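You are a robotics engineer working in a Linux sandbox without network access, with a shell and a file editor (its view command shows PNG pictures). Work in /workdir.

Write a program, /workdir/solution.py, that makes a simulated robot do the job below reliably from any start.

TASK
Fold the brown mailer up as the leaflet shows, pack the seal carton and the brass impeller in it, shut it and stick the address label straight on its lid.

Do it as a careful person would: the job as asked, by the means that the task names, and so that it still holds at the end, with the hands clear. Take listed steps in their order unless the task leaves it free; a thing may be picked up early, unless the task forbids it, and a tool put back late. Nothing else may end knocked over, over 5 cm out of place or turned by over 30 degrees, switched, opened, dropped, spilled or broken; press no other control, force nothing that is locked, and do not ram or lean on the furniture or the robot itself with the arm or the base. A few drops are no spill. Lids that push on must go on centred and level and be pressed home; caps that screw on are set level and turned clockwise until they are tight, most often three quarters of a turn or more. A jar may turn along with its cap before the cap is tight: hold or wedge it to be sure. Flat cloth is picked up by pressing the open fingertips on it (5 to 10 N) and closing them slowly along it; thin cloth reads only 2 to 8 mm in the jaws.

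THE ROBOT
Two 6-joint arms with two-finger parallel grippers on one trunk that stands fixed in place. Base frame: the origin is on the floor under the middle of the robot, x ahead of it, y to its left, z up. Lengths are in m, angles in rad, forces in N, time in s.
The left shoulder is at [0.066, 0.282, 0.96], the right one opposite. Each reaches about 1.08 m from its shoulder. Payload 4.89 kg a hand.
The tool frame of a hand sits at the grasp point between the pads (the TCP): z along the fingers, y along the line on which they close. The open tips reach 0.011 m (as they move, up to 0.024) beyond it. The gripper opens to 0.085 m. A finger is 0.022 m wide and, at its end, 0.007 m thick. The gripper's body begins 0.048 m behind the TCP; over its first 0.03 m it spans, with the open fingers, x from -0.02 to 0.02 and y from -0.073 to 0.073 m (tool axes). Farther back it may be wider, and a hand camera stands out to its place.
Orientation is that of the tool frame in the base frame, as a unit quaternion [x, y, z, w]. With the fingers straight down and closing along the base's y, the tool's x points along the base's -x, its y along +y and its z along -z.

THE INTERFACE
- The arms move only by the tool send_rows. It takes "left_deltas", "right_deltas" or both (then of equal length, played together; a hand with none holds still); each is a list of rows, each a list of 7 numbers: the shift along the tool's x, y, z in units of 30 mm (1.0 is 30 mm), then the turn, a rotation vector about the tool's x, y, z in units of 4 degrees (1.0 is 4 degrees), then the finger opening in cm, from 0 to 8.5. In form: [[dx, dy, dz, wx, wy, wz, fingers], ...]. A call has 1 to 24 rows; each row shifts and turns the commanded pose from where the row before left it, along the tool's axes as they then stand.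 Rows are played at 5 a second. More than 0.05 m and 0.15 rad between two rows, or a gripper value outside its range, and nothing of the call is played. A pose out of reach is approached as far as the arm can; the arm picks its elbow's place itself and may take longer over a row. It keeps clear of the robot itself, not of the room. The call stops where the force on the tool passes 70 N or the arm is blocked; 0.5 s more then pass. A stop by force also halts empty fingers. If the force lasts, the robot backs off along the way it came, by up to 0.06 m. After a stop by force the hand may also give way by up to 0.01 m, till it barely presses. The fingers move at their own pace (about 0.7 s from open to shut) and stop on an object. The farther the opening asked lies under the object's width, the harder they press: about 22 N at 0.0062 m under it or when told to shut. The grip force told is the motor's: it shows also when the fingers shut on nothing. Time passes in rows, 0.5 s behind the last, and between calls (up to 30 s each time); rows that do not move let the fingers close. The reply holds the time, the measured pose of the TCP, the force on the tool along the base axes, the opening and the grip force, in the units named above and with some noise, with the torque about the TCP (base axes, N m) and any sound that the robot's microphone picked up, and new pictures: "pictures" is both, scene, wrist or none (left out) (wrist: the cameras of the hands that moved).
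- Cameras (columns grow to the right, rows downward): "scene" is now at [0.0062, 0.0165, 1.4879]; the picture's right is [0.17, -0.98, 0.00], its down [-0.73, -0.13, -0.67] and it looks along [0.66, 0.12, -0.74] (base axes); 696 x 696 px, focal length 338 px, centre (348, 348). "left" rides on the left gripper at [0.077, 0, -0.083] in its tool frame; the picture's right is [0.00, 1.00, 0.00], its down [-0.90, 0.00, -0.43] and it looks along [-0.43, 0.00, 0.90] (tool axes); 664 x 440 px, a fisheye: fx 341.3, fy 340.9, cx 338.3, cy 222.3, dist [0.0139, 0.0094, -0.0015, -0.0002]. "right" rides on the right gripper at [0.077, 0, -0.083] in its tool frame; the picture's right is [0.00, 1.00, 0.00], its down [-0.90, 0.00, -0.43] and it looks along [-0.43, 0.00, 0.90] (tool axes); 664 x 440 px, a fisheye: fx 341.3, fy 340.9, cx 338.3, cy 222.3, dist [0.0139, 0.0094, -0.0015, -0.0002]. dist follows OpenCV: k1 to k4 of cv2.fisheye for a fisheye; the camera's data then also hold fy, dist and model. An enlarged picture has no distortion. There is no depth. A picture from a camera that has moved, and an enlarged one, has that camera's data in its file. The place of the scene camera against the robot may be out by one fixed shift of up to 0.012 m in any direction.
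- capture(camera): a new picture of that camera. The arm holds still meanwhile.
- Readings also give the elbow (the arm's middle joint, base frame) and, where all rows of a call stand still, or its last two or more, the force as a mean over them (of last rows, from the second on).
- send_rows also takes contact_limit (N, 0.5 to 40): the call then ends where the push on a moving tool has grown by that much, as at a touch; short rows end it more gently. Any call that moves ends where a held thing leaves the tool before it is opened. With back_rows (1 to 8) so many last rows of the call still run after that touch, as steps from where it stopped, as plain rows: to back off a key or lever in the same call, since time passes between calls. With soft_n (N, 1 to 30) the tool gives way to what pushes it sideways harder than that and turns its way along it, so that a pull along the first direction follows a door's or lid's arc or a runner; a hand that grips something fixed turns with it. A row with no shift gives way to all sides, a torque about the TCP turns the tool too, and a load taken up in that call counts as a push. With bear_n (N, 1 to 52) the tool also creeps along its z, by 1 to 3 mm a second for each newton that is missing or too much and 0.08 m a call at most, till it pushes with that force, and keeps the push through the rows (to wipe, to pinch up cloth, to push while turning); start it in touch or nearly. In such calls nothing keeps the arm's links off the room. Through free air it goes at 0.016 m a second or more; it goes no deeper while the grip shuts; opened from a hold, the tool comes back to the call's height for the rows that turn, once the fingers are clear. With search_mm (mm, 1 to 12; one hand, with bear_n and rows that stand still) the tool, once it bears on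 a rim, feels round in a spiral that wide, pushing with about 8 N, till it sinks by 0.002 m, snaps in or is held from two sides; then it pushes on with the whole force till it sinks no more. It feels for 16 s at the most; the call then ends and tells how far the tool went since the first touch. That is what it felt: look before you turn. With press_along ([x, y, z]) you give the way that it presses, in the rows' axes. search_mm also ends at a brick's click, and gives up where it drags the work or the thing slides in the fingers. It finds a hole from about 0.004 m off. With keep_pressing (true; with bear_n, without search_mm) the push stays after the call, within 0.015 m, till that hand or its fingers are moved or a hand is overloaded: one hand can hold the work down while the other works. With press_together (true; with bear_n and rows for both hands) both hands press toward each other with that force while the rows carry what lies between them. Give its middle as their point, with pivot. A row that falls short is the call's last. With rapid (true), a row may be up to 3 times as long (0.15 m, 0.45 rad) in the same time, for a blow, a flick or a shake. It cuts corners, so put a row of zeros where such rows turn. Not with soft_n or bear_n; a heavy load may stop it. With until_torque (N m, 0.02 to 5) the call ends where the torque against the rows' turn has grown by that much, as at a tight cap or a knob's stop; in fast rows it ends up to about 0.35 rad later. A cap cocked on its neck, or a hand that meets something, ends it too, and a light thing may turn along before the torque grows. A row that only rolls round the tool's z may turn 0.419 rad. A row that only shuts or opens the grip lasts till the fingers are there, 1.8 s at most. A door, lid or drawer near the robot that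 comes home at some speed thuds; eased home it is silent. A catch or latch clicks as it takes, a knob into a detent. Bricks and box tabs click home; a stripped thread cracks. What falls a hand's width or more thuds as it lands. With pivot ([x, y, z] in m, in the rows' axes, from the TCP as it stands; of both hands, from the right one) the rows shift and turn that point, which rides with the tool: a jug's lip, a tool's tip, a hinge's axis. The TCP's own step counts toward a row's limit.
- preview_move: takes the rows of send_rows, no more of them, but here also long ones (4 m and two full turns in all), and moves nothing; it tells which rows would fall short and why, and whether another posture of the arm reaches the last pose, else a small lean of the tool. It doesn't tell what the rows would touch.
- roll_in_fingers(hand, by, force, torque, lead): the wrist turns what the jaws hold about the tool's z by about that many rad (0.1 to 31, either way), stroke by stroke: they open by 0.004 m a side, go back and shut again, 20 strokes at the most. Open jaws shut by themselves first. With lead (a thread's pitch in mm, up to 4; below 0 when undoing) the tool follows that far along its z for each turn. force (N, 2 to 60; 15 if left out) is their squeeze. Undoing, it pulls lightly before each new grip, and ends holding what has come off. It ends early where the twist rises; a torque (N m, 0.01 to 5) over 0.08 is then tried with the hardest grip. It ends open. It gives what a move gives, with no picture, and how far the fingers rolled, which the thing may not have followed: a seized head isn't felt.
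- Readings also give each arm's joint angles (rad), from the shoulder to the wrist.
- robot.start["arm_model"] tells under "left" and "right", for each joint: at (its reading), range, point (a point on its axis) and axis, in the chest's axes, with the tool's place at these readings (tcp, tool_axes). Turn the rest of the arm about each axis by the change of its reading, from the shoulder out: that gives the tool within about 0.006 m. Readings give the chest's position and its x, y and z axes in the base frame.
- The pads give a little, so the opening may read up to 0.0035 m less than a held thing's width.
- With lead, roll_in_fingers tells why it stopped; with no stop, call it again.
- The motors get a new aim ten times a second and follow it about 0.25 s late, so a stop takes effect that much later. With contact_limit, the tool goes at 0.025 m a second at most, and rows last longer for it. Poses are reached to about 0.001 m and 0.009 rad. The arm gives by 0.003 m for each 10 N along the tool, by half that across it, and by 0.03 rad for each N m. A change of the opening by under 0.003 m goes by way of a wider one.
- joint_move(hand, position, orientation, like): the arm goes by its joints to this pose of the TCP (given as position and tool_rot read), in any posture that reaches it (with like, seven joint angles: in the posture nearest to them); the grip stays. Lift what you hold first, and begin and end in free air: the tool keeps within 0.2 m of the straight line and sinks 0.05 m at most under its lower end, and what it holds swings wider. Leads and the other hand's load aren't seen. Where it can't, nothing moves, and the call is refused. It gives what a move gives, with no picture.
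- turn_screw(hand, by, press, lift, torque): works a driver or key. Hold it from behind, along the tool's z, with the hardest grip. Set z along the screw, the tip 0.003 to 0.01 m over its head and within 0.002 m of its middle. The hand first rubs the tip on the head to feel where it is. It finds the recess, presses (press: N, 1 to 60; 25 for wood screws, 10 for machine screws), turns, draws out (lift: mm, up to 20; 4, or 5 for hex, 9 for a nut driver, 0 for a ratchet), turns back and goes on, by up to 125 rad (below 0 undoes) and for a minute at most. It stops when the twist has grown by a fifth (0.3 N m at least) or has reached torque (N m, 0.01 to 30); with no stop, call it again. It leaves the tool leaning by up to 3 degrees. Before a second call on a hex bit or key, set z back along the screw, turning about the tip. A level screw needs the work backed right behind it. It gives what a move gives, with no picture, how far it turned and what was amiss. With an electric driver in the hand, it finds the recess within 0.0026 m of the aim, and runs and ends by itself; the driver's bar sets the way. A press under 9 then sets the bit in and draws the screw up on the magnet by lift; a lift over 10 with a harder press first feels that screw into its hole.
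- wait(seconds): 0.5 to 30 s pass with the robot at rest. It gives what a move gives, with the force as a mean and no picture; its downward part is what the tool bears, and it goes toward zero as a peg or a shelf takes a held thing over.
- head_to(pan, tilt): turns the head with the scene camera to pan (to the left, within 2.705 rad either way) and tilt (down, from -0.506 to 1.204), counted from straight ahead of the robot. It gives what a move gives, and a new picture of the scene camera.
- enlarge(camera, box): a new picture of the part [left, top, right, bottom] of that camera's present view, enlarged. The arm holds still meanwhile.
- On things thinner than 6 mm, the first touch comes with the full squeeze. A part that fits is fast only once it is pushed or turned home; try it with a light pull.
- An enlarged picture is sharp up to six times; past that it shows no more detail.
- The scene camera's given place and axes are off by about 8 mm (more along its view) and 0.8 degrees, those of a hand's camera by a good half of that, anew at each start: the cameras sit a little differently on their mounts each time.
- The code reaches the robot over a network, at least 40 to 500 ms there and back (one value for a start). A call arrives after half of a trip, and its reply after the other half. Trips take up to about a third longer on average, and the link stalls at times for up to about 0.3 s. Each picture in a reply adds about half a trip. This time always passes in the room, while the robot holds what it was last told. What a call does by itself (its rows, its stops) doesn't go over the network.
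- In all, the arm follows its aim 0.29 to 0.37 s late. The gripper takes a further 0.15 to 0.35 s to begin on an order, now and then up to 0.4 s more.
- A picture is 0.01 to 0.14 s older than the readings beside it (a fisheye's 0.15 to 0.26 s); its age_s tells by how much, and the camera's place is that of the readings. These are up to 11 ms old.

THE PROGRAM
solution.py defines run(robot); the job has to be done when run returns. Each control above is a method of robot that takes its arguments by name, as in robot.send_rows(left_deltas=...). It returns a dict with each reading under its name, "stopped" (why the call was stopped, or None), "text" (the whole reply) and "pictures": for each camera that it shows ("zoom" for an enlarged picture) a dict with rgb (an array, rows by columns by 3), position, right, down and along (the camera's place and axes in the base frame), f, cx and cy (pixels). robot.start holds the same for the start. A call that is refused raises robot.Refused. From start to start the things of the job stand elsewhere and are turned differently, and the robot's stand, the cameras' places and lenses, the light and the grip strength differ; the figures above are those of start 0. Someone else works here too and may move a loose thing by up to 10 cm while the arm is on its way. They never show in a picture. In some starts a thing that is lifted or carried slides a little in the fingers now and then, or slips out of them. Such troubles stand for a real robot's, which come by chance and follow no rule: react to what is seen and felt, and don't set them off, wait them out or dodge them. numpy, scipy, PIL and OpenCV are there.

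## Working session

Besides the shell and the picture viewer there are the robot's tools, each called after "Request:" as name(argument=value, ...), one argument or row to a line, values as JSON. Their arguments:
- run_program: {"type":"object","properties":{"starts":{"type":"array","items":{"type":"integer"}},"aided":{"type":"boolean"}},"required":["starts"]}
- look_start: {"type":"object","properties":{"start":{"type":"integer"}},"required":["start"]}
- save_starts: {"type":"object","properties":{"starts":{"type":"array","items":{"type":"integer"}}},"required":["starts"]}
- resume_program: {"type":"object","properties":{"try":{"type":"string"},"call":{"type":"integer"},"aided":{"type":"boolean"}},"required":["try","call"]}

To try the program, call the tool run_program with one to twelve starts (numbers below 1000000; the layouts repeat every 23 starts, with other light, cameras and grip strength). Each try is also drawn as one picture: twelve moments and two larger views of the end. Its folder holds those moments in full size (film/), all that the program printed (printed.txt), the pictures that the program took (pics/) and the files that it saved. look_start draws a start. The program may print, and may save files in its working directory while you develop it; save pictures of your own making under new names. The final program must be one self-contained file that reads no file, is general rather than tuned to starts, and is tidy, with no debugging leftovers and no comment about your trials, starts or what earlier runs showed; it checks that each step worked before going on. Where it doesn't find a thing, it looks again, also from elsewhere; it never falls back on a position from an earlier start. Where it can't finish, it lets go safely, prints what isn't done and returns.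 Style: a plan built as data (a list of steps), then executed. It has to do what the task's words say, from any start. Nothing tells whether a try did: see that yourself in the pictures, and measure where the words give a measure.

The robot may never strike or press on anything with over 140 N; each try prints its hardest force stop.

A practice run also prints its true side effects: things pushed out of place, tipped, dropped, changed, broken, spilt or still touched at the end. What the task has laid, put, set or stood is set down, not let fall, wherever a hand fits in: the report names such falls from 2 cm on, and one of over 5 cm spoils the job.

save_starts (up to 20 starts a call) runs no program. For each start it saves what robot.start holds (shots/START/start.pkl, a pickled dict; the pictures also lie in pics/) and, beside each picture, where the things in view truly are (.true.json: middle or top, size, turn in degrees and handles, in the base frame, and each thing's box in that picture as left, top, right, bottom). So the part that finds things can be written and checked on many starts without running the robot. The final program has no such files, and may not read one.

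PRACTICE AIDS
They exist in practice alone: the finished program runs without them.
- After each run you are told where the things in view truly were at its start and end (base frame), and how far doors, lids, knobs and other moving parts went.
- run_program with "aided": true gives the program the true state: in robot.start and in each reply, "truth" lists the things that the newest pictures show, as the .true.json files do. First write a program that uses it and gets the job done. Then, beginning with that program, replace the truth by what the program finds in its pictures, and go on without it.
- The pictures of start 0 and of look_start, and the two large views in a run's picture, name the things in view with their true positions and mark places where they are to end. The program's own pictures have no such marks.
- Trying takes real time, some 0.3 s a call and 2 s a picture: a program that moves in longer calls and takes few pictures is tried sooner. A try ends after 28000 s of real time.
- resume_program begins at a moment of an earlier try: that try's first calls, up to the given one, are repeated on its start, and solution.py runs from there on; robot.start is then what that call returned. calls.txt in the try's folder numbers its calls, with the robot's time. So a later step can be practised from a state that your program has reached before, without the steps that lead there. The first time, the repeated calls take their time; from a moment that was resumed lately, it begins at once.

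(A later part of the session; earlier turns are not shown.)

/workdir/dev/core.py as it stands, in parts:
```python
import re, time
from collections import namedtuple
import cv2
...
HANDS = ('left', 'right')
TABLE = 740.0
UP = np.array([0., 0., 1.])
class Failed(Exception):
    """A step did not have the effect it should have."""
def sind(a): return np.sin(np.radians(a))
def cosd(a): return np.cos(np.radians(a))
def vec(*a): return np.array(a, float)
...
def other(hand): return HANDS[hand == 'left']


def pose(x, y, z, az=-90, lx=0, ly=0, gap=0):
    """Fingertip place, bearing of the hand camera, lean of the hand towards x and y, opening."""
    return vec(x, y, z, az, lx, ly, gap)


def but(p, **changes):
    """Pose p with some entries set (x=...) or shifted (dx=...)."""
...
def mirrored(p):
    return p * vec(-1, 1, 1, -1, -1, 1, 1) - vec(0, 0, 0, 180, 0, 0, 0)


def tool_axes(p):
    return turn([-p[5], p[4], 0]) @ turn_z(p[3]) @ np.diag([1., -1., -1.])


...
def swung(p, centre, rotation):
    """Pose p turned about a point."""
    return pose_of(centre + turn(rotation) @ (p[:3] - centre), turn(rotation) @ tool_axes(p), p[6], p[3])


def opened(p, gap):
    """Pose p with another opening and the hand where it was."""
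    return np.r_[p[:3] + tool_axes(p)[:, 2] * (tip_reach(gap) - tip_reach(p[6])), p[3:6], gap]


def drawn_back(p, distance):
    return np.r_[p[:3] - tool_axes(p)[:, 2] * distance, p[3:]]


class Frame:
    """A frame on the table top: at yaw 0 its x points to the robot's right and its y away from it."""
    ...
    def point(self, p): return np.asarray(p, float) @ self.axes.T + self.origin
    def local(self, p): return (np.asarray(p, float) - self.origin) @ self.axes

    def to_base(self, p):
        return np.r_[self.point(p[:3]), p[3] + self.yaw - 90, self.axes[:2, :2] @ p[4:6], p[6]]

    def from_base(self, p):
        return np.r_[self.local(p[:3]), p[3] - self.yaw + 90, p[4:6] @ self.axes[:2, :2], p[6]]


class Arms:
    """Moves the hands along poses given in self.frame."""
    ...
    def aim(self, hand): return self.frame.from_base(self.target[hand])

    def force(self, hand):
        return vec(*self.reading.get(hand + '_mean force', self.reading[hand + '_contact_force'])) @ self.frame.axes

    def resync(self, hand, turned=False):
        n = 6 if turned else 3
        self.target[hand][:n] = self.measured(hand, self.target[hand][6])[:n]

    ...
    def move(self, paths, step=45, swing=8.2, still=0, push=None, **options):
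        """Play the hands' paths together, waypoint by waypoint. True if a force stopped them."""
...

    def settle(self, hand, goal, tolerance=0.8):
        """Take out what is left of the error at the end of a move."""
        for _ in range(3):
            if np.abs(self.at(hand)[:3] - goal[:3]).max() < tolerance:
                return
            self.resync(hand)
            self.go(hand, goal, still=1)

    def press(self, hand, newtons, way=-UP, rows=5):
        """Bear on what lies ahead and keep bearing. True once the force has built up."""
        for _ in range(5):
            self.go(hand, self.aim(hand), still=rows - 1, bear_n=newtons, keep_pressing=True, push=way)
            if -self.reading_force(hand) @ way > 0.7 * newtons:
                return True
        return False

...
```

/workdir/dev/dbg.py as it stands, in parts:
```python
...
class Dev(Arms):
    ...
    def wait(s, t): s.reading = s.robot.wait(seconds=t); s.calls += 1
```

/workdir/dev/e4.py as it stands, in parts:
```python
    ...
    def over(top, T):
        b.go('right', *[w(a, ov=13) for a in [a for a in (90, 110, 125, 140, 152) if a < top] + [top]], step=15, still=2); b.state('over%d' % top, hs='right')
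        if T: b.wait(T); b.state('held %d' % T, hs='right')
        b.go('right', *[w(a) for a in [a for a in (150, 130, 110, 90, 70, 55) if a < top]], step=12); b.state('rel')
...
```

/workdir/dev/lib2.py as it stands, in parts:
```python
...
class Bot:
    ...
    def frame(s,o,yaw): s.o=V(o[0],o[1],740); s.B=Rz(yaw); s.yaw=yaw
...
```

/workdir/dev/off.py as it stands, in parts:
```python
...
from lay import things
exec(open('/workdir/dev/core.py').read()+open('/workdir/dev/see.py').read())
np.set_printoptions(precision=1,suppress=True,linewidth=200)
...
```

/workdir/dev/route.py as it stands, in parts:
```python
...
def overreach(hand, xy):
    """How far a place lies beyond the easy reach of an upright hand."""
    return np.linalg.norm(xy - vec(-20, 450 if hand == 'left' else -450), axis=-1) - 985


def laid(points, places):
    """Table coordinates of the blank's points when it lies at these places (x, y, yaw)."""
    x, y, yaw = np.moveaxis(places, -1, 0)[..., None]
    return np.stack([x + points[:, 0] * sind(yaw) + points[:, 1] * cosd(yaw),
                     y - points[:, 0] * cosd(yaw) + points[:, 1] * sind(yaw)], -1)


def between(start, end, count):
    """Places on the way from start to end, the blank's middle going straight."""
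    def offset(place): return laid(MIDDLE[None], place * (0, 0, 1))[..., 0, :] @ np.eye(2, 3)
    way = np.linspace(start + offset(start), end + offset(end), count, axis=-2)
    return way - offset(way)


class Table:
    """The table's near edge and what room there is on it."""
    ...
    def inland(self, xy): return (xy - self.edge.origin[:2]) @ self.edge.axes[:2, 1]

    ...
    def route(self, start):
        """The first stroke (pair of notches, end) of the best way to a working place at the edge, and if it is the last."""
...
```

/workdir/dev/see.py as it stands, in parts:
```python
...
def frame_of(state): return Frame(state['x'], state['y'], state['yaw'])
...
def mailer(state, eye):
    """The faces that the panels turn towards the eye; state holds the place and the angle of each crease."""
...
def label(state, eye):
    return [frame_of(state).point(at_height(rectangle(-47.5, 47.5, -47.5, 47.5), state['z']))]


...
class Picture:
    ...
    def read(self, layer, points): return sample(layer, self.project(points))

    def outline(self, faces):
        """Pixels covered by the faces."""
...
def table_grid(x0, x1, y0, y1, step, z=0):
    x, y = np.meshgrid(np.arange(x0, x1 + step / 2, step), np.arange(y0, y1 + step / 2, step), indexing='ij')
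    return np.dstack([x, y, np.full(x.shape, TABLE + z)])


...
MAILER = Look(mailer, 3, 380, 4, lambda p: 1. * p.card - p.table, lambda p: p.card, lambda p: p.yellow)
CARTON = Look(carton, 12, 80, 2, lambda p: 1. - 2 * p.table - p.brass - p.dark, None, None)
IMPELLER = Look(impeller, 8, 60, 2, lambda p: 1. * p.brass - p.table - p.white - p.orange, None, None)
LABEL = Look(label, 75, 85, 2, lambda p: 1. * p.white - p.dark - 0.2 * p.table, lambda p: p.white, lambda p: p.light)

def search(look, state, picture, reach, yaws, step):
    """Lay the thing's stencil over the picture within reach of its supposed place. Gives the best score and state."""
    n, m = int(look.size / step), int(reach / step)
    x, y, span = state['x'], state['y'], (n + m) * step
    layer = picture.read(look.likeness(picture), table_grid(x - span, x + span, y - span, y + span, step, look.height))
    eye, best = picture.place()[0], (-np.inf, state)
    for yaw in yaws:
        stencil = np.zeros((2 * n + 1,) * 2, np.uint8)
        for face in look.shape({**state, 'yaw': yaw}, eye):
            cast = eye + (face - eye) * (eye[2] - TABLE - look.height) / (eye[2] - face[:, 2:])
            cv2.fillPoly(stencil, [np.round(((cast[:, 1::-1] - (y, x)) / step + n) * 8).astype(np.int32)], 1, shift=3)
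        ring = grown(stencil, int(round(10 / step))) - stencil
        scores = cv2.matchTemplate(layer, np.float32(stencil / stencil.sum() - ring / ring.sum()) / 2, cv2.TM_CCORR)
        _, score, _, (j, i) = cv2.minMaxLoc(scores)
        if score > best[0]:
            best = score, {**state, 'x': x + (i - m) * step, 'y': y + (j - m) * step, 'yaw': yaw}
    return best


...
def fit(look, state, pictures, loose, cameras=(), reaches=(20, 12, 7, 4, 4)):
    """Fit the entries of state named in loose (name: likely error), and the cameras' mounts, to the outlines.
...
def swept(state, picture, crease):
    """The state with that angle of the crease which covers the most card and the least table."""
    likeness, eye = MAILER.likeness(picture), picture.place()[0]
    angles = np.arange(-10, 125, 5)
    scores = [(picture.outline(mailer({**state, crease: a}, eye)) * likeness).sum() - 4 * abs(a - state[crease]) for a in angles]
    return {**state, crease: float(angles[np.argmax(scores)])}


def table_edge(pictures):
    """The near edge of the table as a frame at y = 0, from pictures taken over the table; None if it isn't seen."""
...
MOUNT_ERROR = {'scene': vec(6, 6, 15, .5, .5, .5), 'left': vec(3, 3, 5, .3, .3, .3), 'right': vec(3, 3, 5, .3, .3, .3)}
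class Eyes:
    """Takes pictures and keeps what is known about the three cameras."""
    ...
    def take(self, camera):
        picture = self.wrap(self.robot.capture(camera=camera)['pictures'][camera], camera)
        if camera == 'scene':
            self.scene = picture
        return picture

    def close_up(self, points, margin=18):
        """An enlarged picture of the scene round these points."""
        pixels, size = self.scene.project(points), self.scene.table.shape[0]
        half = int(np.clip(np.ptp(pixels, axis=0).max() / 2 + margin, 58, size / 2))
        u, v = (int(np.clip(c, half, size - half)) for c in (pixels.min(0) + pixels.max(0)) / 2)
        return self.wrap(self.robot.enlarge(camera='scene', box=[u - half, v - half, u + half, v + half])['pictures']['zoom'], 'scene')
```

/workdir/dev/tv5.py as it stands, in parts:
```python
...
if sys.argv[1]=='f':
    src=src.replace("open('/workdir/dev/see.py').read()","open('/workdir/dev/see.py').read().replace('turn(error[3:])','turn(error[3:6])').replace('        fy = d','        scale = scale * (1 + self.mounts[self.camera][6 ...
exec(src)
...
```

View /tmp/a.png

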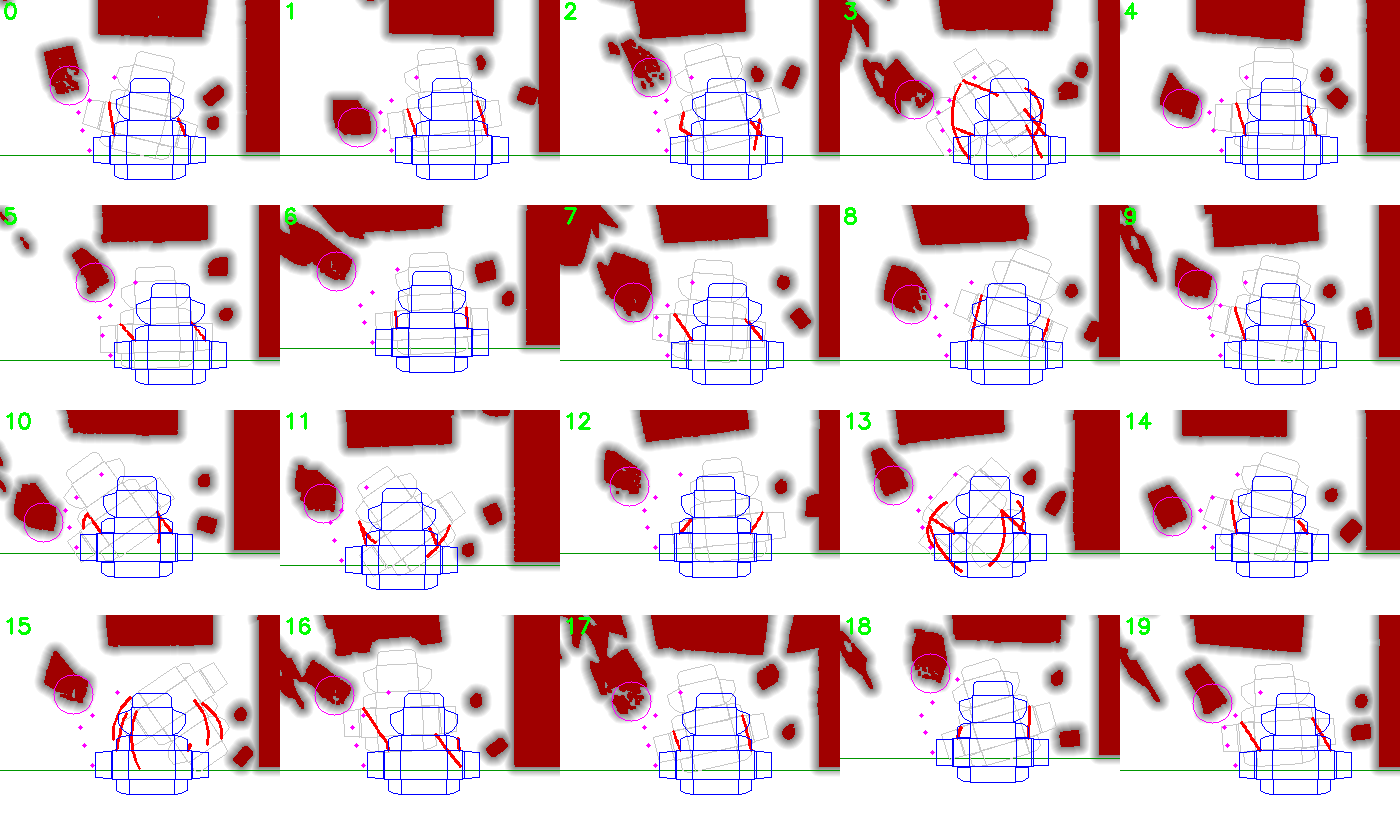

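```bash
cd /workdir; python3 - <<'E'
s=open('dev/see.py').read()
s=s.replace("lambda p: 1. - 2 * p.table - p.brass - p.dark, None","lambda p: 1. - 2 * p.table - 1.5 * p.card - p.brass - p.dark, None")
s=s.replace("lambda p: 1. * p.brass - p.table - p.white - p.orange,","lambda p: 1. * p.brass - p.table - p.card - p.white - p.orange,")
open('dev/see.py','w').write(s)
E
python3 dev/tv6.py | grep -v edge | cut -c1-175
cat > dev/steps.py <<'E'


# ---------------------------------------------------------------- what is known of the things

class Job:
    """The robot, and the things as they were last seen."""

    def __init__(self, robot):
        self.robot, self.arms, self.eyes = robot, Arms(robot), Eyes(robot)
        self.box = self.table = None
        self.places = {}
        self.attempt = 0

    def find_box(self, expected={}):
        """Look where the mailer is and how its creases stand, above all those whose expected angles are given."""
        loose = {'x': 8, 'y': 8, 'yaw': 4, **{c: 4 for c in ('back', 'front', 'lid') if c in self.box}, **dict.fromkeys(expected, 15)}
        for reach in (0, 130, 300):
            state = {**self.box, **expected}
            if reach:
                state = search(MAILER, state, self.eyes.take('scene'), reach, state['yaw'] + np.arange(-48, 49, 6), 5)[1]
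            picture = self.eyes.close_up(np.vstack(mailer(state, self.eyes.scene.place()[0])))
            for crease in expected:
                state = swept(state, picture, crease)
            agreement, state = fit(MAILER, state, [picture], loose)
            if agreement > 0.75:
                self.box, self.arms.frame = state, frame_of(state)
                return state
        raise Failed('the mailer does not look as it should')

    def box_has_moved(self):
        before, now = place_of(self.box), place_of(self.find_box())
        return np.abs((now - before) * (1, 1, 3)).max() > 6

    def find(self, look, picture, reach):
        """Seek a loose thing within reach of where it was last seen. True if it was found."""
        state = self.places.get(look) or {'x': 820, 'y': 50, 'yaw': 0, 'z': LABEL.height}
        yaws = {CARTON: np.arange(-90, 90, 15), IMPELLER: [0], LABEL: np.arange(-45, 45, 10)}[look]
        score, state = search(look, state, picture, reach, yaws, 3)
        if look is LABEL:
            score, state = fit(look, state, [picture], {'x': 8, 'y': 8, 'yaw': 8}, reaches=(10, 6, 4, 4))
            found = score > 0.85
        else:
            score, state = search(look, state, picture, 8, state['yaw'] + np.arange(-12, 13, 2) * (look is CARTON), 1)
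            found = score > 0.5
        if found:
            self.places[look] = state
        return found

    def find_anywhere(self, look):
        """Seek a thing all over the table: with the hands out of the way, then from above with a hand's camera."""
        self.places.pop(look, None)
        hand = 'left' if look is LABEL else 'right'
        for view in (but(ASIDE, y=-150), but(ASIDE, x=420, y=-100), pose(330, 130, 230, az=-45), pose(250, 0, 230, az=-20)):
            self.arms.go(hand, sided(hand, view), still=2)
            if any(self.find(look, self.eyes.take(camera), 550) for camera in (hand, 'scene')):
                return
        raise Failed(f'the {look.shape.__name__} is nowhere to be seen')


def place_of(state): return vec(state['x'], state['y'], state['yaw'])
def sided(hand, p): return p if hand == 'right' else mirrored(p)
def both(*path): return {hand: [sided(hand, p) for p in path] for hand in HANDS}
def go(job, hand, *path, **options): return job.arms.go(hand, *(sided(hand, p) for p in path), **options)
def holds_card(job, hand): return 1 < job.arms.gap(hand) < 6


PARK = pose(190, -70, 130, az=-110, lx=20, ly=-15)
ASIDE = pose(290, -70, 150, az=-100, lx=15, ly=-10)


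def survey(job):
    """Find the blank, set the three cameras right against each other on it, and map the table."""
    arms, eyes = job.arms, job.eyes
    if job.attempt:
        arms.frame = Frame(600, 50)
        arms.move(both(pose(400, 0, 250)))
        job.robot.head_to(pan=0.1, tilt=0.8)
        eyes.take('scene')
    pictures = [eyes.scene]
    score, box = search(MAILER, {'x': 800, 'y': 60}, eyes.scene, 330, range(-180, 180, 6), 6)
    if score < 0.35:
        return False
    middle = frame_of(box).point([*MIDDLE, 0])
    arms.frame, views = Frame(np.clip(middle[0], 720, 780), np.clip(middle[1], 0, 150)), []
    for view in (pose(230, 0, 200, az=0), pose(190, -40, 230), pose(150, 0, 170, az=-180)):
        arms.move(both(view), still=2)
        views += [eyes.take(hand) for hand in HANDS]
        pictures += [eyes.take('scene')]
    views += [eyes.close_up(np.vstack(mailer(box, eyes.scene.place()[0])), margin=30)]
    agreement, job.box = fit(MAILER, box, views, {'x': 30, 'y': 30, 'yaw': 10}, list(MOUNT_ERROR), (40, 25, 12, 7, 4, 4))
    edge, pictures = table_edge(views[:2] + views[4:6]), pictures[::-1] + views[:6]
    if agreement < 0.8 or edge is None:
        return False
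    for look in (LABEL, CARTON, IMPELLER):
        if not any(job.find(look, picture, 550) for picture in pictures):
            job.find_anywhere(look)
    job.table = Table(edge, pictures, job.box, frame_of(job.places[LABEL]).point([0, 25, 0])[:2])
    return True


# ---------------------------------------------------------------- folding the tray

def lies_ready(job):
    return (abs(job.table.inland(place_of(job.box)[:2]) - OVERHANG) < 6 and abs(job.box['yaw'] - job.table.edge.yaw) < 2)


def slide_blank(job):
    """One stroke towards the edge, with a fingertip in each of two notches of the outline."""
    arms = job.arms
    if lies_ready(job):
        return True
    start = place_of(job.box)
    notches, end, last = job.table.route(start)
    stops = [start, end + LAST_PULL * job.table.edge.axes[:, 1], end] if last else [start, end]
    way = np.vstack([between(a, b, 3 + int(abs(b - a)[2] / 8))[1:] for a, b in zip(stops, stops[1:])])
    notches = notches[np.argsort(-laid(notches, (start + end) / 2)[:, 1])]
    az = 90 * round(-1 - (start[2] + end[2]) / 180)
    half_tip = vec(7, 11) if az % 180 else vec(11, 7)

    def tips(*path):
        return {hand: [arms.frame.from_base(Frame(*place).to_base(pose(*(notch + np.sign(notch) * (half_tip + room)), z, az)))
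                       for place, room, z in path] for hand, notch in zip(HANDS, notches)}

    arms.move({hand: [but(arms.aim(hand), z=max(arms.aim(hand)[2], 110))] + path
               for hand, path in tips((start, 6, 110), (start, 6, 35)).items()})
    if job.box_has_moved():
        return False
    start = place_of(job.box)
    if not arms.move(tips((start, 6, 14), (start, 6, 1)), step=15, still=1):
        on_table = job.table.inland(laid(notches, np.r_[[start], way])).min() > 25
        bearing = dict(bear_n=4, keep_pressing=True) if on_table else {}
        arms.move(tips((start, 6, 1)), still=2, **bearing)
        z = np.mean([arms.aim(hand)[2] for hand in HANDS])
        arms.move(tips(*[(place, 0.6, z) for place in (start, *way)]), step=14, swing=4, still=1, **bearing)
        arms.move(tips((end, 4, 3), (end, 4, 40)))
        job.box.update(x=end[0], y=end[1], yaw=end[2])
    job.find_box()
    return lies_ready(job)


def behind_tuck(angle):
    """A leaning fingertip under the far end of the lid, which stands at this angle to the table."""
    off, lower = np.interp(angle, [0, 30, 60, 90], [28, 24, 17, 9]), np.interp(angle, [30, 90], [0, 12])
    return pose(54, 56.5 + 190 * cosd(angle) + off * sind(angle), 1.5 + 190 * sind(angle) - off * cosd(angle) - lower,
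                az=-165, lx=np.interp(angle, [30, 90], [58, 48]), ly=15)


def behind_back_wall(angle, x=35, height=48):
    return pose(x, 56.5 + height * cosd(angle) + 11 * sind(angle), 1.5 + height * sind(angle) - 11 * cosd(angle),
                az=-160, lx=np.interp(angle, [90, 135], [35, 25]), ly=np.interp(angle, [90, 135], [32, 0]))


def come_behind_lid(job):
    start = min(job.box['back'] - 12, 58)
    go(job, 'right', pose(170, 60, 150, az=-180, lx=45), pose(150, 170, 150, az=-180, lx=50), but(behind_tuck(start), dx=100, dy=10),
       but(behind_tuck(start), dy=10), *map(behind_tuck, np.linspace(start + 12, 94, 3)), still=1)


def raise_back(job):
    """Tip the blank over the edge to get a finger under the lid, hold the floor down and bend the back wall well over."""
    arms, tipping = job.arms, pose(0, -100, 16, ly=-50)
    if job.box.get('back', 0) < 35:
        ready = pose(110, 262, 30, az=-165, lx=58, ly=15)
        arms.move({'left': [but(tipping, z=70), but(tipping, z=30)], 'right': [pose(130, 200, 90, az=-180, lx=40), but(ready, dz=15)]})
        job.find_box()
        if not lies_ready(job):
            return False
        arms.move({'left': [tipping], 'right': [ready]})
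        arms.go('left', but(tipping, z=-11), step=8)
        arms.go('right', but(ready, x=54, y=246), step=20)
        arms.go('left', tipping, pose(0, -90, 40, ly=-55), pose(-15, 2, 45, ly=-66), pose(-15, 2, 24, ly=-66), step=20)
        arms.go('left', pose(-15, 2, 12, ly=-66), step=4)
        if not arms.press('left', 30):
            return False
        arms.go('right', *map(behind_tuck, range(25, 91, 13)), step=30)
    else:
        come_behind_lid(job)
    arms.go('right', behind_back_wall(93, 50, 170), behind_back_wall(95, 45, 100), behind_back_wall(95), step=30)
    arms.go('right', *map(behind_back_wall, (110, 128)), step=15)
    arms.go('right', *map(behind_back_wall, (140, 150, 157)), step=8, still=2)
    arms.wait(15)
    arms.go('right', *map(behind_back_wall, (140, 120, 100, 80, 65)), step=12)
    arms.go('right', but(behind_back_wall(60), x=175, dy=10, dz=20), pose(220, 60, 140, az=-135, lx=20))
    return job.find_box({'back': 83, 'lid': 0})['back'] > 70


def under_front_wall(angle, overlap=14):
    """A fingertip, leaning by 45 degrees, that bears the front wall at this angle."""
    wall, finger = vec(cosd(angle), sind(angle)), vec(1, 1) / np.sqrt(2)
    touch = 62.9 * wall - overlap * (finger if angle < 45 else wall)
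    out, z = vec(56.5, 1.5) + touch + 1.5 * wall[::-1] * (1, -1) + 11 * finger * (1, -1)
    return pose(22, -out, z, ly=-45)


def raise_front(job):
    """Hold the floor down and bend the overhanging front wall up and over."""
    arms, start = job.arms, job.box.get('front', 0) - 8
    arms.move({'left': [pose(-60, -30, 80, lx=-28, ly=-20), pose(-20, 20, 30, lx=-28, ly=-12), pose(-20, 20, 8, lx=-28, ly=-12)],
               'right': [pose(200, 0, 140, az=-135, lx=20), pose(120, -150, 80, ly=-45), pose(30, -150, 10, ly=-45)]})
    if not arms.press('left', 35):
        return False
    arms.go('right', but(under_front_wall(start), dy=-25), *map(under_front_wall, np.linspace(start, 90, 8)),
            *(under_front_wall(a, 13) for a in (105, 120, 132 + 6 * job.attempt)), step=15, still=8)
    arms.go('right', *map(under_front_wall, (110, 85, 60)), pose(50, -105, 90, ly=-40), PARK, ASIDE)
    return job.find_box({'front': 72})['front'] > 60


GRIP = pose(45, -56.5, 22, az=0, lx=18)


def leave_front_wall(job, hand):
    free = but(sided(hand, job.arms.aim(hand)), gap=24)
    go(job, hand, free, still=2)
    go(job, hand, drawn_back(free, 75), but(PARK, az=-60), ASIDE)


def hold_front(job, hand):
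    """Take the front wall in one hand and set the other hand free."""
    arms, free, ready = job.arms, other(hand), but(GRIP, dy=-10, gap=60)
    go(job, hand, but(PARK, az=-60), but(drawn_back(ready, 85), dx=25), drawn_back(ready, 60), ready)
    go(job, hand, but(GRIP, gap=14), still=2)
    go(job, hand, GRIP, still=4)
    if not holds_card(job, hand):
        leave_front_wall(job, hand)
        job.find_box({'front': 72})
        return False
    if arms.aim(free)[1] > -30:
        arms.go(free, but(arms.aim(free), dz=20))
        go(job, free, pose(60, -5, 110, lx=28, ly=-12), PARK, ASIDE)
    else:
        leave_front_wall(job, free)
    job.find_box({'front': 90})
    return True


def fold_ears(job, hand):
    """Sweep the two ears of this side in, far past square."""
    def at(end, x, y, z, bearing):
        return pose(x, end * y, z, az=-180 + end * bearing, lx=55 * cosd(bearing), ly=end * 55 * sind(bearing))

    ears = {f'{hand} front ear': -1, f'{hand} back ear': 1}
    go(job, hand, PARK)
    for ear, end in ears.items():
        if job.box.get(ear, 0) < 70:
            go(job, hand, *(at(end, *p) for p in ((165, 100, 45, 30), (130, 80, 17, 30), (126, 52, 17, 20), (112, 32, 18, 5),
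                                                  (92, 24, 20, -10), (72, 27, 22, -20), (61, 37, 22, -25))), step=25, still=4)
            go(job, hand, *(at(end, *p) for p in ((72, 24, 24, -20), (125, 16, 28, 0), (175, 0, 45, 0))))
    go(job, hand, PARK, ASIDE)
    box = job.find_box(dict.fromkeys(ears, 88))
    return min(box[ear] for ear in ears) >= 70


def right_back_wall(job):
    """Push the back wall upright again, so that its ears come to lie inside the side walls."""
    go(job, 'right', PARK)
    come_behind_lid(job)
    go(job, 'right', behind_tuck(80), but(behind_tuck(80), x=190), PARK, ASIDE)
    return job.find_box({'back': 83})['back'] > 76


def under_side(angle, overlap=22):
    """A leaning fingertip under the front edge of the side flap, which stands at this angle."""
    off = np.interp(angle, [0, 30, 60, 90], [17, 18, 16, 13])
    return pose(93.2 + 104 * cosd(angle) + off * sind(angle), -52 + 0.707 * overlap,
                1.5 + 104 * sind(angle) - off * cosd(angle) - 0.707 * overlap, ly=-45)


def roll_side(job, hand):
    """Raise a side flap, roll it over the ears between the open fingers, and press its tabs into their slots."""
    arms, flap = job.arms, [f'{hand} {part}' for part in ('outer', 'top', 'inner')]

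    def jaws(x, z, lean, gap, y=0, ly=0):
        return pose(x + gap / 2 * cosd(lean), y, z - gap / 2 * sind(lean), lx=lean, ly=ly, gap=gap)

    low = but(under_side(-3, 20), dz=-15)
    go(job, hand, PARK, pose(200, -90, 40, ly=-45), but(low, dy=-30), low)
    go(job, hand, *map(under_side, (0, 12, 25, 40, 55, 70, 87)), step=20)
    go(job, hand, jaws(104, 104, 10, 0, -25, -30), jaws(104, 104, 12, 70, -25, -30), step=15, still=2)
    go(job, hand, jaws(84, 102, 20, 70, -8, -10), jaws(65, 94, 20, 70), jaws(50, 82, 20, 70), step=20)
    go(job, hand, jaws(45, 62, 15, 62), jaws(50, 42, 8, 48), jaws(62, 34, 0, 36, 10, -15), step=10)
    clicks, pinch = arms.clicks, pose(89.8, 24, 21, ly=-35, gap=6.5)
    for _ in range(4):
        go(job, hand, pose(86, 22, 26, ly=-35, gap=24), pinch, step=8, still=3)
        if arms.gap(hand) > 10.4:
            go(job, hand, but(pinch, dz=5, gap=0), still=3)
            go(job, hand, pinch, still=2)
        arms.press(hand, 50)
        arms.go(hand, but(arms.aim(hand), gap=10), still=6, bear_n=50, keep_pressing=True, push=-UP)
        if arms.clicks > clicks:
            break
    arms.go(hand, but(arms.aim(hand), gap=30, dz=20), still=1)
    go(job, hand, pose(89.8, 0, 100, ly=-20, gap=30), PARK, ASIDE)
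    job.box.update(dict.fromkeys(flap, 90))
    job.find_box({flap[0]: 90})
    return arms.clicks > clicks and job.box[flap[0]] > 80


def push_inland(job, hand):
    """Push the tray wholly onto the table and let go of it."""
    job.arms.go(hand, but(job.arms.aim(hand), dy=60), step=14)
    job.box.update(zip('xy', job.arms.frame.point([0, 60, 0])))
    job.arms.frame = frame_of(job.box)
    leave_front_wall(job, hand)
    return job.table.inland(place_of(job.find_box())[:2]) > 60


# ---------------------------------------------------------------- packing

Packing = namedtuple('Packing', 'width x az')
PACKING = {CARTON: Packing(48, -12, -90), IMPELLER: Packing(52, 23, -52)}
LANE = 260


def local_place(job, look):
    x, y, _ = job.arms.frame.local([*place_of(job.places[look])[:2], 0])
    return x, y, job.places[look]['yaw'] - job.arms.frame.yaw


def in_box(job, look):
    x, y, _ = local_place(job, look)
    return abs(x) < 70 and abs(y) < 40


def draw_nearer(job, look):
    """Hook the fingers behind a thing that lies too far off and draw it over the table."""
    arms, (x, y, _) = job.arms, local_place(job, look)
    others = [local_place(job, k)[:2] for k in PACKING if k is not look] + [(100, 70)]

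    def way(bearing): return vec(cosd(bearing), sind(bearing))
    def room(bearing): return min(np.linalg.norm(vec(x, y) + d * way(bearing) - p) for p in others for d in (40, 70, 100))

    bearing = max(range(-110, -39, 10), key=lambda b: min(room(b), 130) - abs(b + 75) / 10)
    hook = pose(*(vec(x, y) - 58 * way(bearing)), 9, bearing, *(35 * way(bearing)), gap=24)
    shift = (55 + overreach('right', place_of(job.places[look])[:2]) + 32) * way(bearing)
    arms.go('right', but(hook, z=60), but(hook, z=35))
    arms.go('right', hook, contact_limit=6)
    arms.go('right', but(hook, dx=shift[0], dy=shift[1]), step=10)
    arms.go('right', but(hook, dx=0.9 * shift[0], dy=0.9 * shift[1], z=60))
    job.places[look].update(zip('xy', arms.frame.point([*(vec(x, y) + shift - 25 * way(bearing)), 0])))


def hover_over(job, look):
    """Bring the open hand over a thing, within reach and in plain sight. Gives the pose for gripping it."""
    arms = job.arms
    for _ in range(6):
        x, y, yaw = local_place(job, look)
        beyond = overreach('right', place_of(job.places[look])[:2])
        az = (yaw - 90 + 150) % 180 - 150 if look is CARTON else -20
        above = pose(x, y - 1.2 * max(beyond, 0), 100, az, gap=PACKING[look].width + 24)
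        arms.go('right', *[but(above, x=max(x, LANE), y=v) for v in (-20, above[1]) if arms.aim('right')[1] < 0], above, still=2)
        if not job.find(look, job.eyes.take('right'), 140):
            arms.go('right', but(above, x=max(x, LANE)), ASIDE)
            job.find_anywhere(look)
        elif overreach('right', place_of(job.places[look])[:2]) > 0:
            draw_nearer(job, look)
        elif np.hypot(*(vec(*local_place(job, look)) - (x, y, yaw))[:2]) < 20:
            x, y, yaw = local_place(job, look)
            return but(above, x=x, y=y, z=4, daz=((yaw - az) % 180 - 90) * (look is CARTON))
    raise Failed(f'the {look.shape.__name__} is not to be reached')


def pack(job, look):
    """Pick a thing up, carry it low to the tray, set it down inside and look that it lies there."""
    arms, (width, x, az) = job.arms, PACKING[look]

    def held(): return abs(arms.gap('right') - width) < 6

    grip = hover_over(job, look)
    arms.go('right', but(grip, z=32))
    if not arms.go('right', but(grip, z=10), contact_limit=6):
        arms.go('right', but(grip, gap=width - 9), still=3)
    grip, put = but(grip, gap=width - 9), pose(x, 2, 7, az=az, gap=width - 9)
    lane = max(grip[0], LANE)
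    for path in ([but(grip, z=30)], [but(grip, x=lane, z=30), but(put, x=lane, z=30), but(put, x=190, z=30)],
                 [but(put, x=165, z=84), but(put, z=84), but(put, z=20)]):
        if held():
            arms.go('right', *path, step=35)
    if held():
        arms.go('right', but(put, z=3), contact_limit=4)
        free = opened(but(arms.aim('right'), dz=1), width + 8)
        arms.go('right', free, still=2)
        if look is CARTON:
            nudge = but(free, x=-41, z=21, lx=22, gap=60)
            arms.go('right', nudge, step=10, still=1)
            arms.go('right', but(nudge, x=-20, z=60, lx=10))
    else:
        arms.go('right', opened(arms.aim('right'), width + 8), still=1)
    arms.go('right', but(arms.aim('right'), z=110), still=2)
    job.places[look].update(zip('xy', job.arms.frame.point(arms.aim('right')[:3])))
    found = job.find(look, job.eyes.take('right'), 70)
    arms.go('right', but(arms.aim('right'), x=max(arms.aim('right')[0], LANE)), ASIDE)
    if not found:
        job.find_anywhere(look)
    job.find_box()
    return in_box(job, look)


# ---------------------------------------------------------------- the lid

def on_lid(job, p):
    """Pose p, given for a lid that stands upright on y = 0 and z = 0, on the lid as it stands."""
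    back = job.box['back']
    hinge = vec(0, 56.5 + 62.9 * cosd(back), 1.5 + 62.9 * sind(back))
    return swung(but(p, dy=hinge[1], dz=hinge[2]), hinge, [back + job.box['lid'] - 90, 0, 0])


def wing_grip(job, angle, gap=0, away=0):
    return on_lid(job, swung(drawn_back(pose(108, 0, 44, az=0, lx=50, gap=gap), away), vec(81.8, 0, 0), [0, 0, -angle]))


def tuck_grip(job, angle, gap=0, away=0):
    return on_lid(job, swung(drawn_back(pose(36, 0, 132, az=0, lx=45, gap=gap), away), vec(0, 0, 109.6), [angle, 0, 0]))


BESIDE_LID = pose(230, 20, 190, az=-30, lx=40, gap=45)


def take_wing(job, hand):
    """Grip a wing of the lid, as it stands."""
    angle = job.box.get(f'{hand} wing', 0)
    go(job, hand, BESIDE_LID, wing_grip(job, angle, 45, 70), wing_grip(job, angle, 45))
    go(job, hand, wing_grip(job, angle, 14), still=1)
    go(job, hand, wing_grip(job, angle), still=3)
    if holds_card(job, hand):
        return True
    go(job, hand, wing_grip(job, angle, 45), still=2)
    go(job, hand, wing_grip(job, angle, 45, 70), BESIDE_LID)
    job.find_box({f'{hand} wing': 0, 'lid': 0})
    return False


def fold_tuck(job):
    """Swing the tuck flap forward, then bend it further between the open fingers."""
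    def jaws(front, up, behind): return on_lid(job, pose(15, (behind - front) / 2, 109.6 + up, az=0, lx=45, gap=front + behind))

    arms, start = job.arms, job.box.get('tuck', 0)
    arms.go('right', but(BESIDE_LID, z=230))
    if start < 30:
        arms.go('right', tuck_grip(job, start, 45, 70), tuck_grip(job, start, 45))
        arms.go('right', tuck_grip(job, start, 14), still=1)
        arms.go('right', tuck_grip(job, start), still=3)
        arms.go('right', *(tuck_grip(job, a) for a in np.linspace(start, 82, 6)[1:]), still=5)
        arms.go('right', *(tuck_grip(job, a) for a in (62, 43)))
        arms.go('right', tuck_grip(job, 43, 24), still=2)
        arms.go('right', tuck_grip(job, 43, 24, 65))
    arms.go('right', but(jaws(22, 66, 16), dx=45), jaws(22, 52, 16), jaws(29, 25, 9), jaws(32, 6, 6),
            jaws(32, -6 - 4 * job.attempt, 2), step=15, still=2)
    arms.go('right', jaws(32, 6, 6), jaws(30, 30, 12), step=15)
    arms.go('right', but(jaws(30, 30, 12), x=140), BESIDE_LID)
    return job.find_box({'tuck': 60})['tuck'] > 48


def swing_wings(job):
    """Swing each wing in while the other hand holds the lid, and let both go."""
    wings = {f'{hand} wing': 54 for hand in HANDS}
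    for hand in HANDS[::-1]:
        go(job, hand, *(wing_grip(job, a) for a in range(15, 106, 15)), still=2)
        go(job, hand, *(wing_grip(job, a) for a in (88, 71, 54)))
    job.arms.move(both(wing_grip(job, 54, 24)), still=2)
    job.arms.move(both(wing_grip(job, 54, 24, 55), wing_jaws(job, 24, 95, 16)))
    box = job.find_box(wings)
    return min(box[wing] for wing in wings) > 35


def wing_jaws(job, front, out, behind):
    return on_lid(job, pose(81.8 + out, (behind - front) / 2, 56, az=0, lx=65, gap=front + behind))


def pinch_wings(job):
    """Fold the wings flat onto the lid between the fingers: they spring back to stand square."""
    def path(*stops): return {hand: [sided(hand, wing_jaws(job, *s)) for s in stops] for hand in hands}

    arms, wings = job.arms, {f'{hand} wing': 93 for hand in HANDS}
    hands = [hand for hand in HANDS if job.box[f'{hand} wing'] < 86]
    arms.move(path((24, 70, 16), (24, 34, 16)))
    arms.move(path((27, 12, 13), (30, -4, 10), (30, -18, 4), (26, -28, 3)), step=12)
    arms.move(path((14, -30, 2.5)), step=15, still=1)
    arms.move(path((7.5 - job.attempt, -30, 1.5)), still=4 + 10 * job.attempt)
    arms.move(path((14, -30, 4), (28, -26, 6), (32, -10, 10), (30, 10, 12), (30, 60, 12), (24, 95, 16)), step=15)
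    box = job.find_box(wings)
    return min(box[wing] for wing in wings) >= 86


def behind_lid(lid, gap, below, lift=0, lean=0, tilt=0):
    """The open hand astride the tuck's crease, its rear fingertip on the lid that far below it."""
    y, z = vec(np.interp(lid, [0, 25], [62, 57]), 64.4) + (109.6 - below) * vec(-sind(lid), cosd(lid)) + 1.5 * vec(cosd(lid), sind(lid))
    return pose(20, y - gap / 2 * cosd(tilt), z - gap / 2 * sind(tilt) + lift + 11 * sind(lean), az=0, lx=lean, ly=-tilt, gap=gap)


def astride(lid, tuck, below):
    """Lid and tuck flap between the fingers, the flap bent to that angle."""
    half = 90 - tuck / 2
    return behind_lid(lid, 2 * (below * sind(half) + 1.5 * cosd(half)), below, tilt=lid - half)


def shut_lid(job):
    """Hold the tray down, swing the lid over with the tuck flap bent in between the fingers, and press it home."""
    arms, holding = job.arms, pose(98, 0, 76, az=0, lx=22)
    arms.move({'left': [mirrored(p) for p in (pose(170, 0, 140, az=0, lx=35), but(holding, z=100), holding)],
               'right': [pose(170, 40, 190, az=0, lx=45, gap=52), pose(110, 45, 235, az=0, lx=45, gap=80)]})
    if not arms.press('left', 15):
        return False
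    if job.box['lid'] < 25:
        arms.go('right', behind_lid(-12, 80, 10, 50, 40, -10), behind_lid(-12, 80, 10, 0, 40, -10))
        arms.go('right', behind_lid(5, 80, 10, 0, 35, -14), behind_lid(25, 80, 12, 0, 20, -18), behind_lid(45, 80, 16, tilt=-20), step=18)
    else:
        arms.go('right', behind_lid(45, 80, 16, 60, tilt=-20), behind_lid(45, 80, 16, tilt=-20), step=25)
    arms.go('right', behind_lid(45, 72, 26, tilt=-24),
            *(astride(*a) for a in ((45, 56, 38), (45, 70, 39), (45, 82, 39), (46, 93, 39), (48, 104, 38))),
            behind_lid(52, 40, 36, tilt=19), step=15, still=1)
    arms.go('right', *(behind_lid(lid, 40, below, tilt=tilt) for lid, below, tilt in (
        (60, 36, 26), (66, 35, 26), (72, 33, 17), (78, 32, 7), (85, 32, -6))), step=8)
    for lid in (90, 94, 97):
        arms.go('right', behind_lid(lid, 40, 32, tilt=-16), step=4, still=2)
        if arms.force('right')[2] > 12:
            break
    arms.wait(3)
    arms.go('right', but(arms.aim('right'), dz=15), step=3)
    arms.move({'right': [but(arms.aim('right'), dz=70), SIDE_VIEW], 'left': [but(arms.aim('left'), dz=30), mirrored(SIDE_VIEW)]})
    return is_shut(job)


SIDE_VIEW = pose(215, -10, 140, az=0, lx=48, gap=85)


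def is_shut(job):
    job.arms.move(both(SIDE_VIEW), still=2)
    job.box['back'] = 90
    job.find_box({'lid': 90, 'tuck': 88})
    views = [job.eyes.take(hand) for hand in HANDS]
    job.box['lid'] = fit(MAILER, swept(job.box, views[1], 'lid'), views, {'x': 2, 'y': 2, 'yaw': 1, 'lid': 10})[1]['lid']
    return job.box['lid'] > 86


# ---------------------------------------------------------------- the label

LABEL_PLACE, LID_TOP, TILE = vec(19.5, 0), 65.5, 31.7


def by_corner(x, y, z, pitch, gap=0):
    """Holding the label by its front left corner; its front third hinges at y and z, and its middle is at x."""
    return opened(pose(x - 33, y - 16 * cosd(pitch), z + 16 * sind(pitch), az=-180, ly=pitch - 90), gap)


def face_label(job, picture):
    """Of the label's four ways round, take the one that has the feeder's body behind it."""
    state, behind = job.places[LABEL], table_grid(-35, 35, 68, 88, 5, LABEL.height) - TABLE * UP
    state['yaw'] = min(state['yaw'] + vec(0, 90, -90), key=lambda yaw: abs(yaw) / 200 + picture.read(
        picture.table, frame_of({**state, 'yaw': yaw}).point(behind)).mean())


def peel_label(job):
    """Grip a free corner of the label and peel it off its backing from the side."""
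    arms, box = job.arms, job.arms.frame

    def corner(gap=0): return by_corner(0, -TILE / 2, LABEL.height, 32, gap)

    def peeled(first, second=0, third=0):
        return but(swung(corner(), vec(-TILE / 2, 0, LABEL.height), [0, first, 0]),
                   dx=TILE * (2 - cosd(second) - cosd(third)), dz=TILE * (sind(second) + sind(third)))

    def seen_from(view):
        arms.frame = frame_of(job.places[LABEL])
        arms.go('left', view, still=2)
        picture = job.eyes.take('left')
        if not job.find(LABEL, picture, 130):
            arms.frame = box
            job.find_anywhere(LABEL)
            return False
        face_label(job, picture)
        before, arms.frame = arms.frame, frame_of(job.places[LABEL])
        return np.linalg.norm(arms.frame.origin - before.origin) < 12 and abs(arms.frame.yaw - before.yaw) < 10

    if not (seen_from(pose(0, -50, 175, az=-170, ly=-25, gap=46)) and seen_from(but(drawn_back(corner(46), 65), dz=25))):
        arms.frame = box
        return False
    arms.go('left', drawn_back(corner(46), 40))
    arms.go('left', corner(46), step=15, still=1)
    arms.go('left', corner(10), still=1)
    arms.go('left', corner(), still=4)
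    stuck = arms.go('left', *(peeled(*a) for a in ((8,), (16,), (24,), (24, 5), (24, 10), (24, 17), (24, 24), (24, 24, 8),
                                                   (24, 24, 16), (24, 24, 24))), still=1, contact_limit=8)
    if stuck:
        arms.go('left', opened(arms.aim('left'), 30), still=2)
        arms.go('left', drawn_back(arms.aim('left'), 60))
    else:
        arms.go('left', but(peeled(24, 24, 24), dz=20), but(corner(), dz=90), step=20, still=2)
    arms.frame = box
    return not stuck and holds_label(job)


def holds_label(job):
    picture, hand = job.eyes.take('left'), job.arms.target['left']
    ahead = hand[:3] + vec(*[(-30, 0, 25), (-50, 0, 45), (-20, 0, 50), (-45, 0, 20)]) @ tool_axes(hand).T
    return picture.read(picture.white, ahead[None]).mean() > 0.2


def lay_label(job):
    """Lower the label onto its far edge, lay it down, pin it with the other hand and let go."""
    def tilted(angle, gap=0):
        return by_corner(LABEL_PLACE[0], LABEL_PLACE[1] + TILE * (1.5 - 2 * cosd(angle)), LID_TOP + 2 * TILE * sind(angle), 35, gap)

    arms, pin = job.arms, pose(LABEL_PLACE[0] + 28, LABEL_PLACE[1], LID_TOP, az=0, lx=35)
    job.find_box()
    arms.go('left', but(tilted(50), dx=-110, dz=45), but(tilted(50), dz=25), still=2)
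    if not holds_label(job):
        raise Failed('the label has slipped from the fingers')
    arms.go('left', *map(tilted, (52, 45, 37, 30, 22, 15, 7, 0)), step=6, still=1)
    arms.go('right', but(pin, x=120, dz=40), but(pin, dz=30), but(pin, dz=13))
    pinned = arms.press('right', 8)
    for gap in (4, 8, 14):
        arms.go('left', tilted(0, gap), still=3)
    arms.go('left', drawn_back(tilted(0, 14), 45), step=5)
    arms.go('left', drawn_back(tilted(0, 14), 80), mirrored(ASIDE))
    arms.go('right', but(pin, dz=15))
    return pinned


def press_label(job):
    """Press the label on all over, and look that it lies straight on a lid that is still shut."""
    arms, pressed = job.arms, []
    for i, j in ((0, 0), (0, 1), (1, 1), (1, 0), (1, -1), (0, -1), (-1, -1), (-1, 0), (-1, 1)):
        spot = pose(*(LABEL_PLACE + TILE * vec(i, j)), LID_TOP, az=0, lx=10)
        arms.go('right', but(arms.aim('right'), z=LID_TOP + 14), but(spot, dz=14), but(spot, dz=7))
        pressed.append(arms.go('right', but(spot, dz=-15), contact_limit=8))
    arms.go('right', but(arms.aim('right'), z=LID_TOP + 30), SIDE_VIEW)
    shut = is_shut(job)
    job.places[LABEL] = {**job.box, **dict(zip('xy', arms.frame.point([*LABEL_PLACE, 0]))), 'z': LID_TOP}
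    picture = job.eyes.close_up(label(job.places[LABEL], None)[0])
    agreement, job.places[LABEL] = fit(LABEL_ON_CARD, job.places[LABEL], [picture], {'x': 10, 'y': 10, 'yaw': 8})
    x, y, yaw = local_place(job, LABEL)
    return all(pressed) and shut and agreement > 0.7 and abs(yaw) < 5 and np.hypot(*(LABEL_PLACE - (x, y))) < 12


def clear_hands(job):
    job.arms.move(both(but(ASIDE, z=220, gap=60)), still=2)
    return all(np.linalg.norm(job.arms.force(hand)) < 5 for hand in HANDS)


def let_go(job):
    """Set down what is carried, open the fingers and take the hands up and away."""
    arms = job.arms
    if arms.gap('right') > 30 > arms.gap('right') - arms.target['right'][6] > 3:
        arms.go('right', but(arms.aim('right'), z=3), contact_limit=4)
    for hand in HANDS:
        arms.resync(hand, turned=True)
        arms.go(hand, opened(arms.aim(hand), min(arms.gap(hand) + 14, 85)), still=2)
        arms.go(hand, drawn_back(arms.aim(hand), 70), contact_limit=20)
        arms.go(hand, but(arms.aim(hand), z=max(arms.aim(hand)[2], 200)), contact_limit=20)


# ---------------------------------------------------------------- the plan

Step = namedtuple('Step', 'what action arguments tries back', defaults=((), 3, 0))

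PLAN = [
    Step('find the things on the table', survey),
    Step('slide the blank to the edge of the table', slide_blank, tries=9),
    Step('raise the back wall', raise_back),
    Step('raise the front wall', raise_front),
    Step('hold the front wall with the right hand', hold_front, ('right',)),
    Step('fold the left ears', fold_ears, ('left',)),
    Step('hold the front wall with the left hand', hold_front, ('left',)),
    Step('fold the right ears', fold_ears, ('right',)),
    Step('set the back wall upright', right_back_wall),
    Step('roll and lock the right side wall', roll_side, ('right',), tries=1),
    Step('change hands on the front wall', hold_front, ('right',)),
    Step('roll and lock the left side wall', roll_side, ('left',), tries=1),
    Step('push the tray onto the table', push_inland, ('right',), tries=1),
    Step('pack the seal carton', pack, (CARTON,), tries=5),
    Step('pack the brass impeller', pack, (IMPELLER,), tries=5),
    Step('hold the lid by its left wing', take_wing, ('left',)),
    Step('fold the tuck flap', fold_tuck),
    Step('take the right wing', take_wing, ('right',)),
    Step('swing the wings in', swing_wings, tries=1),
    Step('crease the wings', pinch_wings),
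    Step('shut the lid', shut_lid),
    Step('peel the label off the feeder', peel_label, tries=6),
    Step('lay the label on the lid', lay_label, tries=1),
    Step('press the label on', press_label, tries=1),
    Step('take the hands away', clear_hands),
]


def run(robot):
    job, failures, at = Job(robot), [0] * len(PLAN), 0
    try:
        while at < len(PLAN):
            step, job.attempt = PLAN[at], failures[at]
            if step.action(job, *step.arguments):
                at += 1
                continue
            failures[at] += 1
            if failures[at] >= step.tries:
                raise Failed('its check failed')
            at -= step.back
        print('The mailer is folded, packed, shut and labelled.')
    except (Failed, robot.Refused) as reason:
        print(f'Could not {PLAN[at].what}: {reason}. Not done: {"; ".join(step.what for step in PLAN[at:])}.')
        with contextlib.suppress(Failed, robot.Refused):
            let_go(job)
E
python3 - <<'E'
s=open('/workdir/dev/core.py').read()
s=s.replace("import re, time\n","import contextlib\nimport re\n")
s=s.replace("    def settle(self","    def wait(self, seconds): self.reading = self.robot.wait(seconds=seconds)\n\n    def settle(self")
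open('/workdir/dev/core.py','w').write(s)
s=open('/workdir/dev/see.py').read()
s=s.replace("\n\n\ndef search(","\nLABEL_ON_CARD = LABEL._replace(inside=lambda p: ~p.card & ~p.table & (p.light > 1), contrast=lambda p: p.light - 3 * p.yellow)\n\n\ndef search(")
open('/workdir/dev/see.py','w').write(s)
E
sed -i '1s/^/import time\n/' dev/dbg.py
```

```text
   a s0.61/1.0(9 3 5) r0.51/1.0(264 172 18) s0.61/1.0(9 3 5) r0.69/1.0(-1 3 1) s0.60/1.0(9 3 5) r0.44/0.9(270 154 -89) s0.61/1.0(9 3 5)
   i s0.60/0.0(-9 4 41) r0.81/0.0(-1 2 41) s0.62/0.0(-8 5 41) r0.19/0.0(-63 -26 41) s0.60/0.0(2 -1 41) r0.80/0.0(-1 0 41) s0.57/0.0(-9 6 41)
   a s0.60/0.9(12 -3 4) r0.52/0.5(0 2 -1) s0.60/1.0(10 -2 8) r0.72/0.9(3 -2 0) s0.60/1.0(10 -2 8) r0.52/0.5(2 1 1) s0.59/1.0(10 -2 8)
   i s0.60/0.0(5 0 -30) r0.47/0.0(0 2 -30) s0.61/0.0(5 1 -30) r0.81/0.0(1 1 -30) s0.61/0.0(4 2 -30) r0.79/0.0(0 1 -30) s0.61/0.0(5 2 -30)
   a s0.63/0.9(11 -7 -2) r0.45/0.9(348 204 -13) s0.62/0.9(11 -7 -2) r0.72/0.9(3 -2 0) s0.63/1.0(11 -7 -2) r0.50/0.9(347 196 -28) s0.63/1.0(11 -7 -2)
   i s0.59/0.0(-5 3 -13) r0.86/0.0(1 2 -13) s0.57/0.0(-7 6 -13) r0.75/0.0(0 -1 -13) s0.59/0.0(-6 4 -13) r0.81/0.0(2 0 -13) s0.60/0.0(-6 4 -13)
   a s0.57/1.0(7 0 1) r0.69/0.9(0 4 1) s0.60/1.0(6 0 1) r0.68/1.0(2 3 -1) s0.58/1.0(7 0 1) r0.50/0.9(315 177 -40) s0.59/1.0(7 0 1)
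   i s0.63/0.0(-2 0 -41) r0.75/0.0(0 -1 -41) s0.63/0.0(3 -1 -41) r0.83/0.0(0 -1 -41) s0.65/0.0(2 -1 -41) r0.45/0.0(2 1 -41) s0.66/0.0(3 -1 -41)
   a s0.63/0.9(15 -4 -11) r0.58/0.9(-1 3 1) s0.61/0.8(16 -4 -13) r0.73/1.0(2 -1 1) s0.63/0.8(15 0 1) r0.40/0.5(431 251 -46) s0.62/0.9(14 1 1)
   i s0.60/0.0(-2 1 10) r0.85/0.0(1 0 10) s0.59/0.0(-3 1 10) r0.83/0.0(1 0 10) s0.60/0.0(-1 1 10) r0.82/0.0(1 0 10) s0.59/0.0(-2 1 10)
   a s0.60/1.0(7 -3 -5) r0.76/0.9(1 2 -1) s0.59/1.0(7 -3 -5) r0.75/0.9(-1 1 0) s0.61/1.0(7 -3 -5) r0.49/0.7(-2 0 -1) s0.59/1.0(7 -3 -5)
   i s0.56/0.0(-8 2 33) r0.85/0.0(-1 2 33) s0.60/0.0(-10 2 33) r0.18/0.0(76 178 33) s0.59/0.0(-12 3 33) r0.80/0.0(0 1 33) s0.61/0.0(-10 2 33)
```

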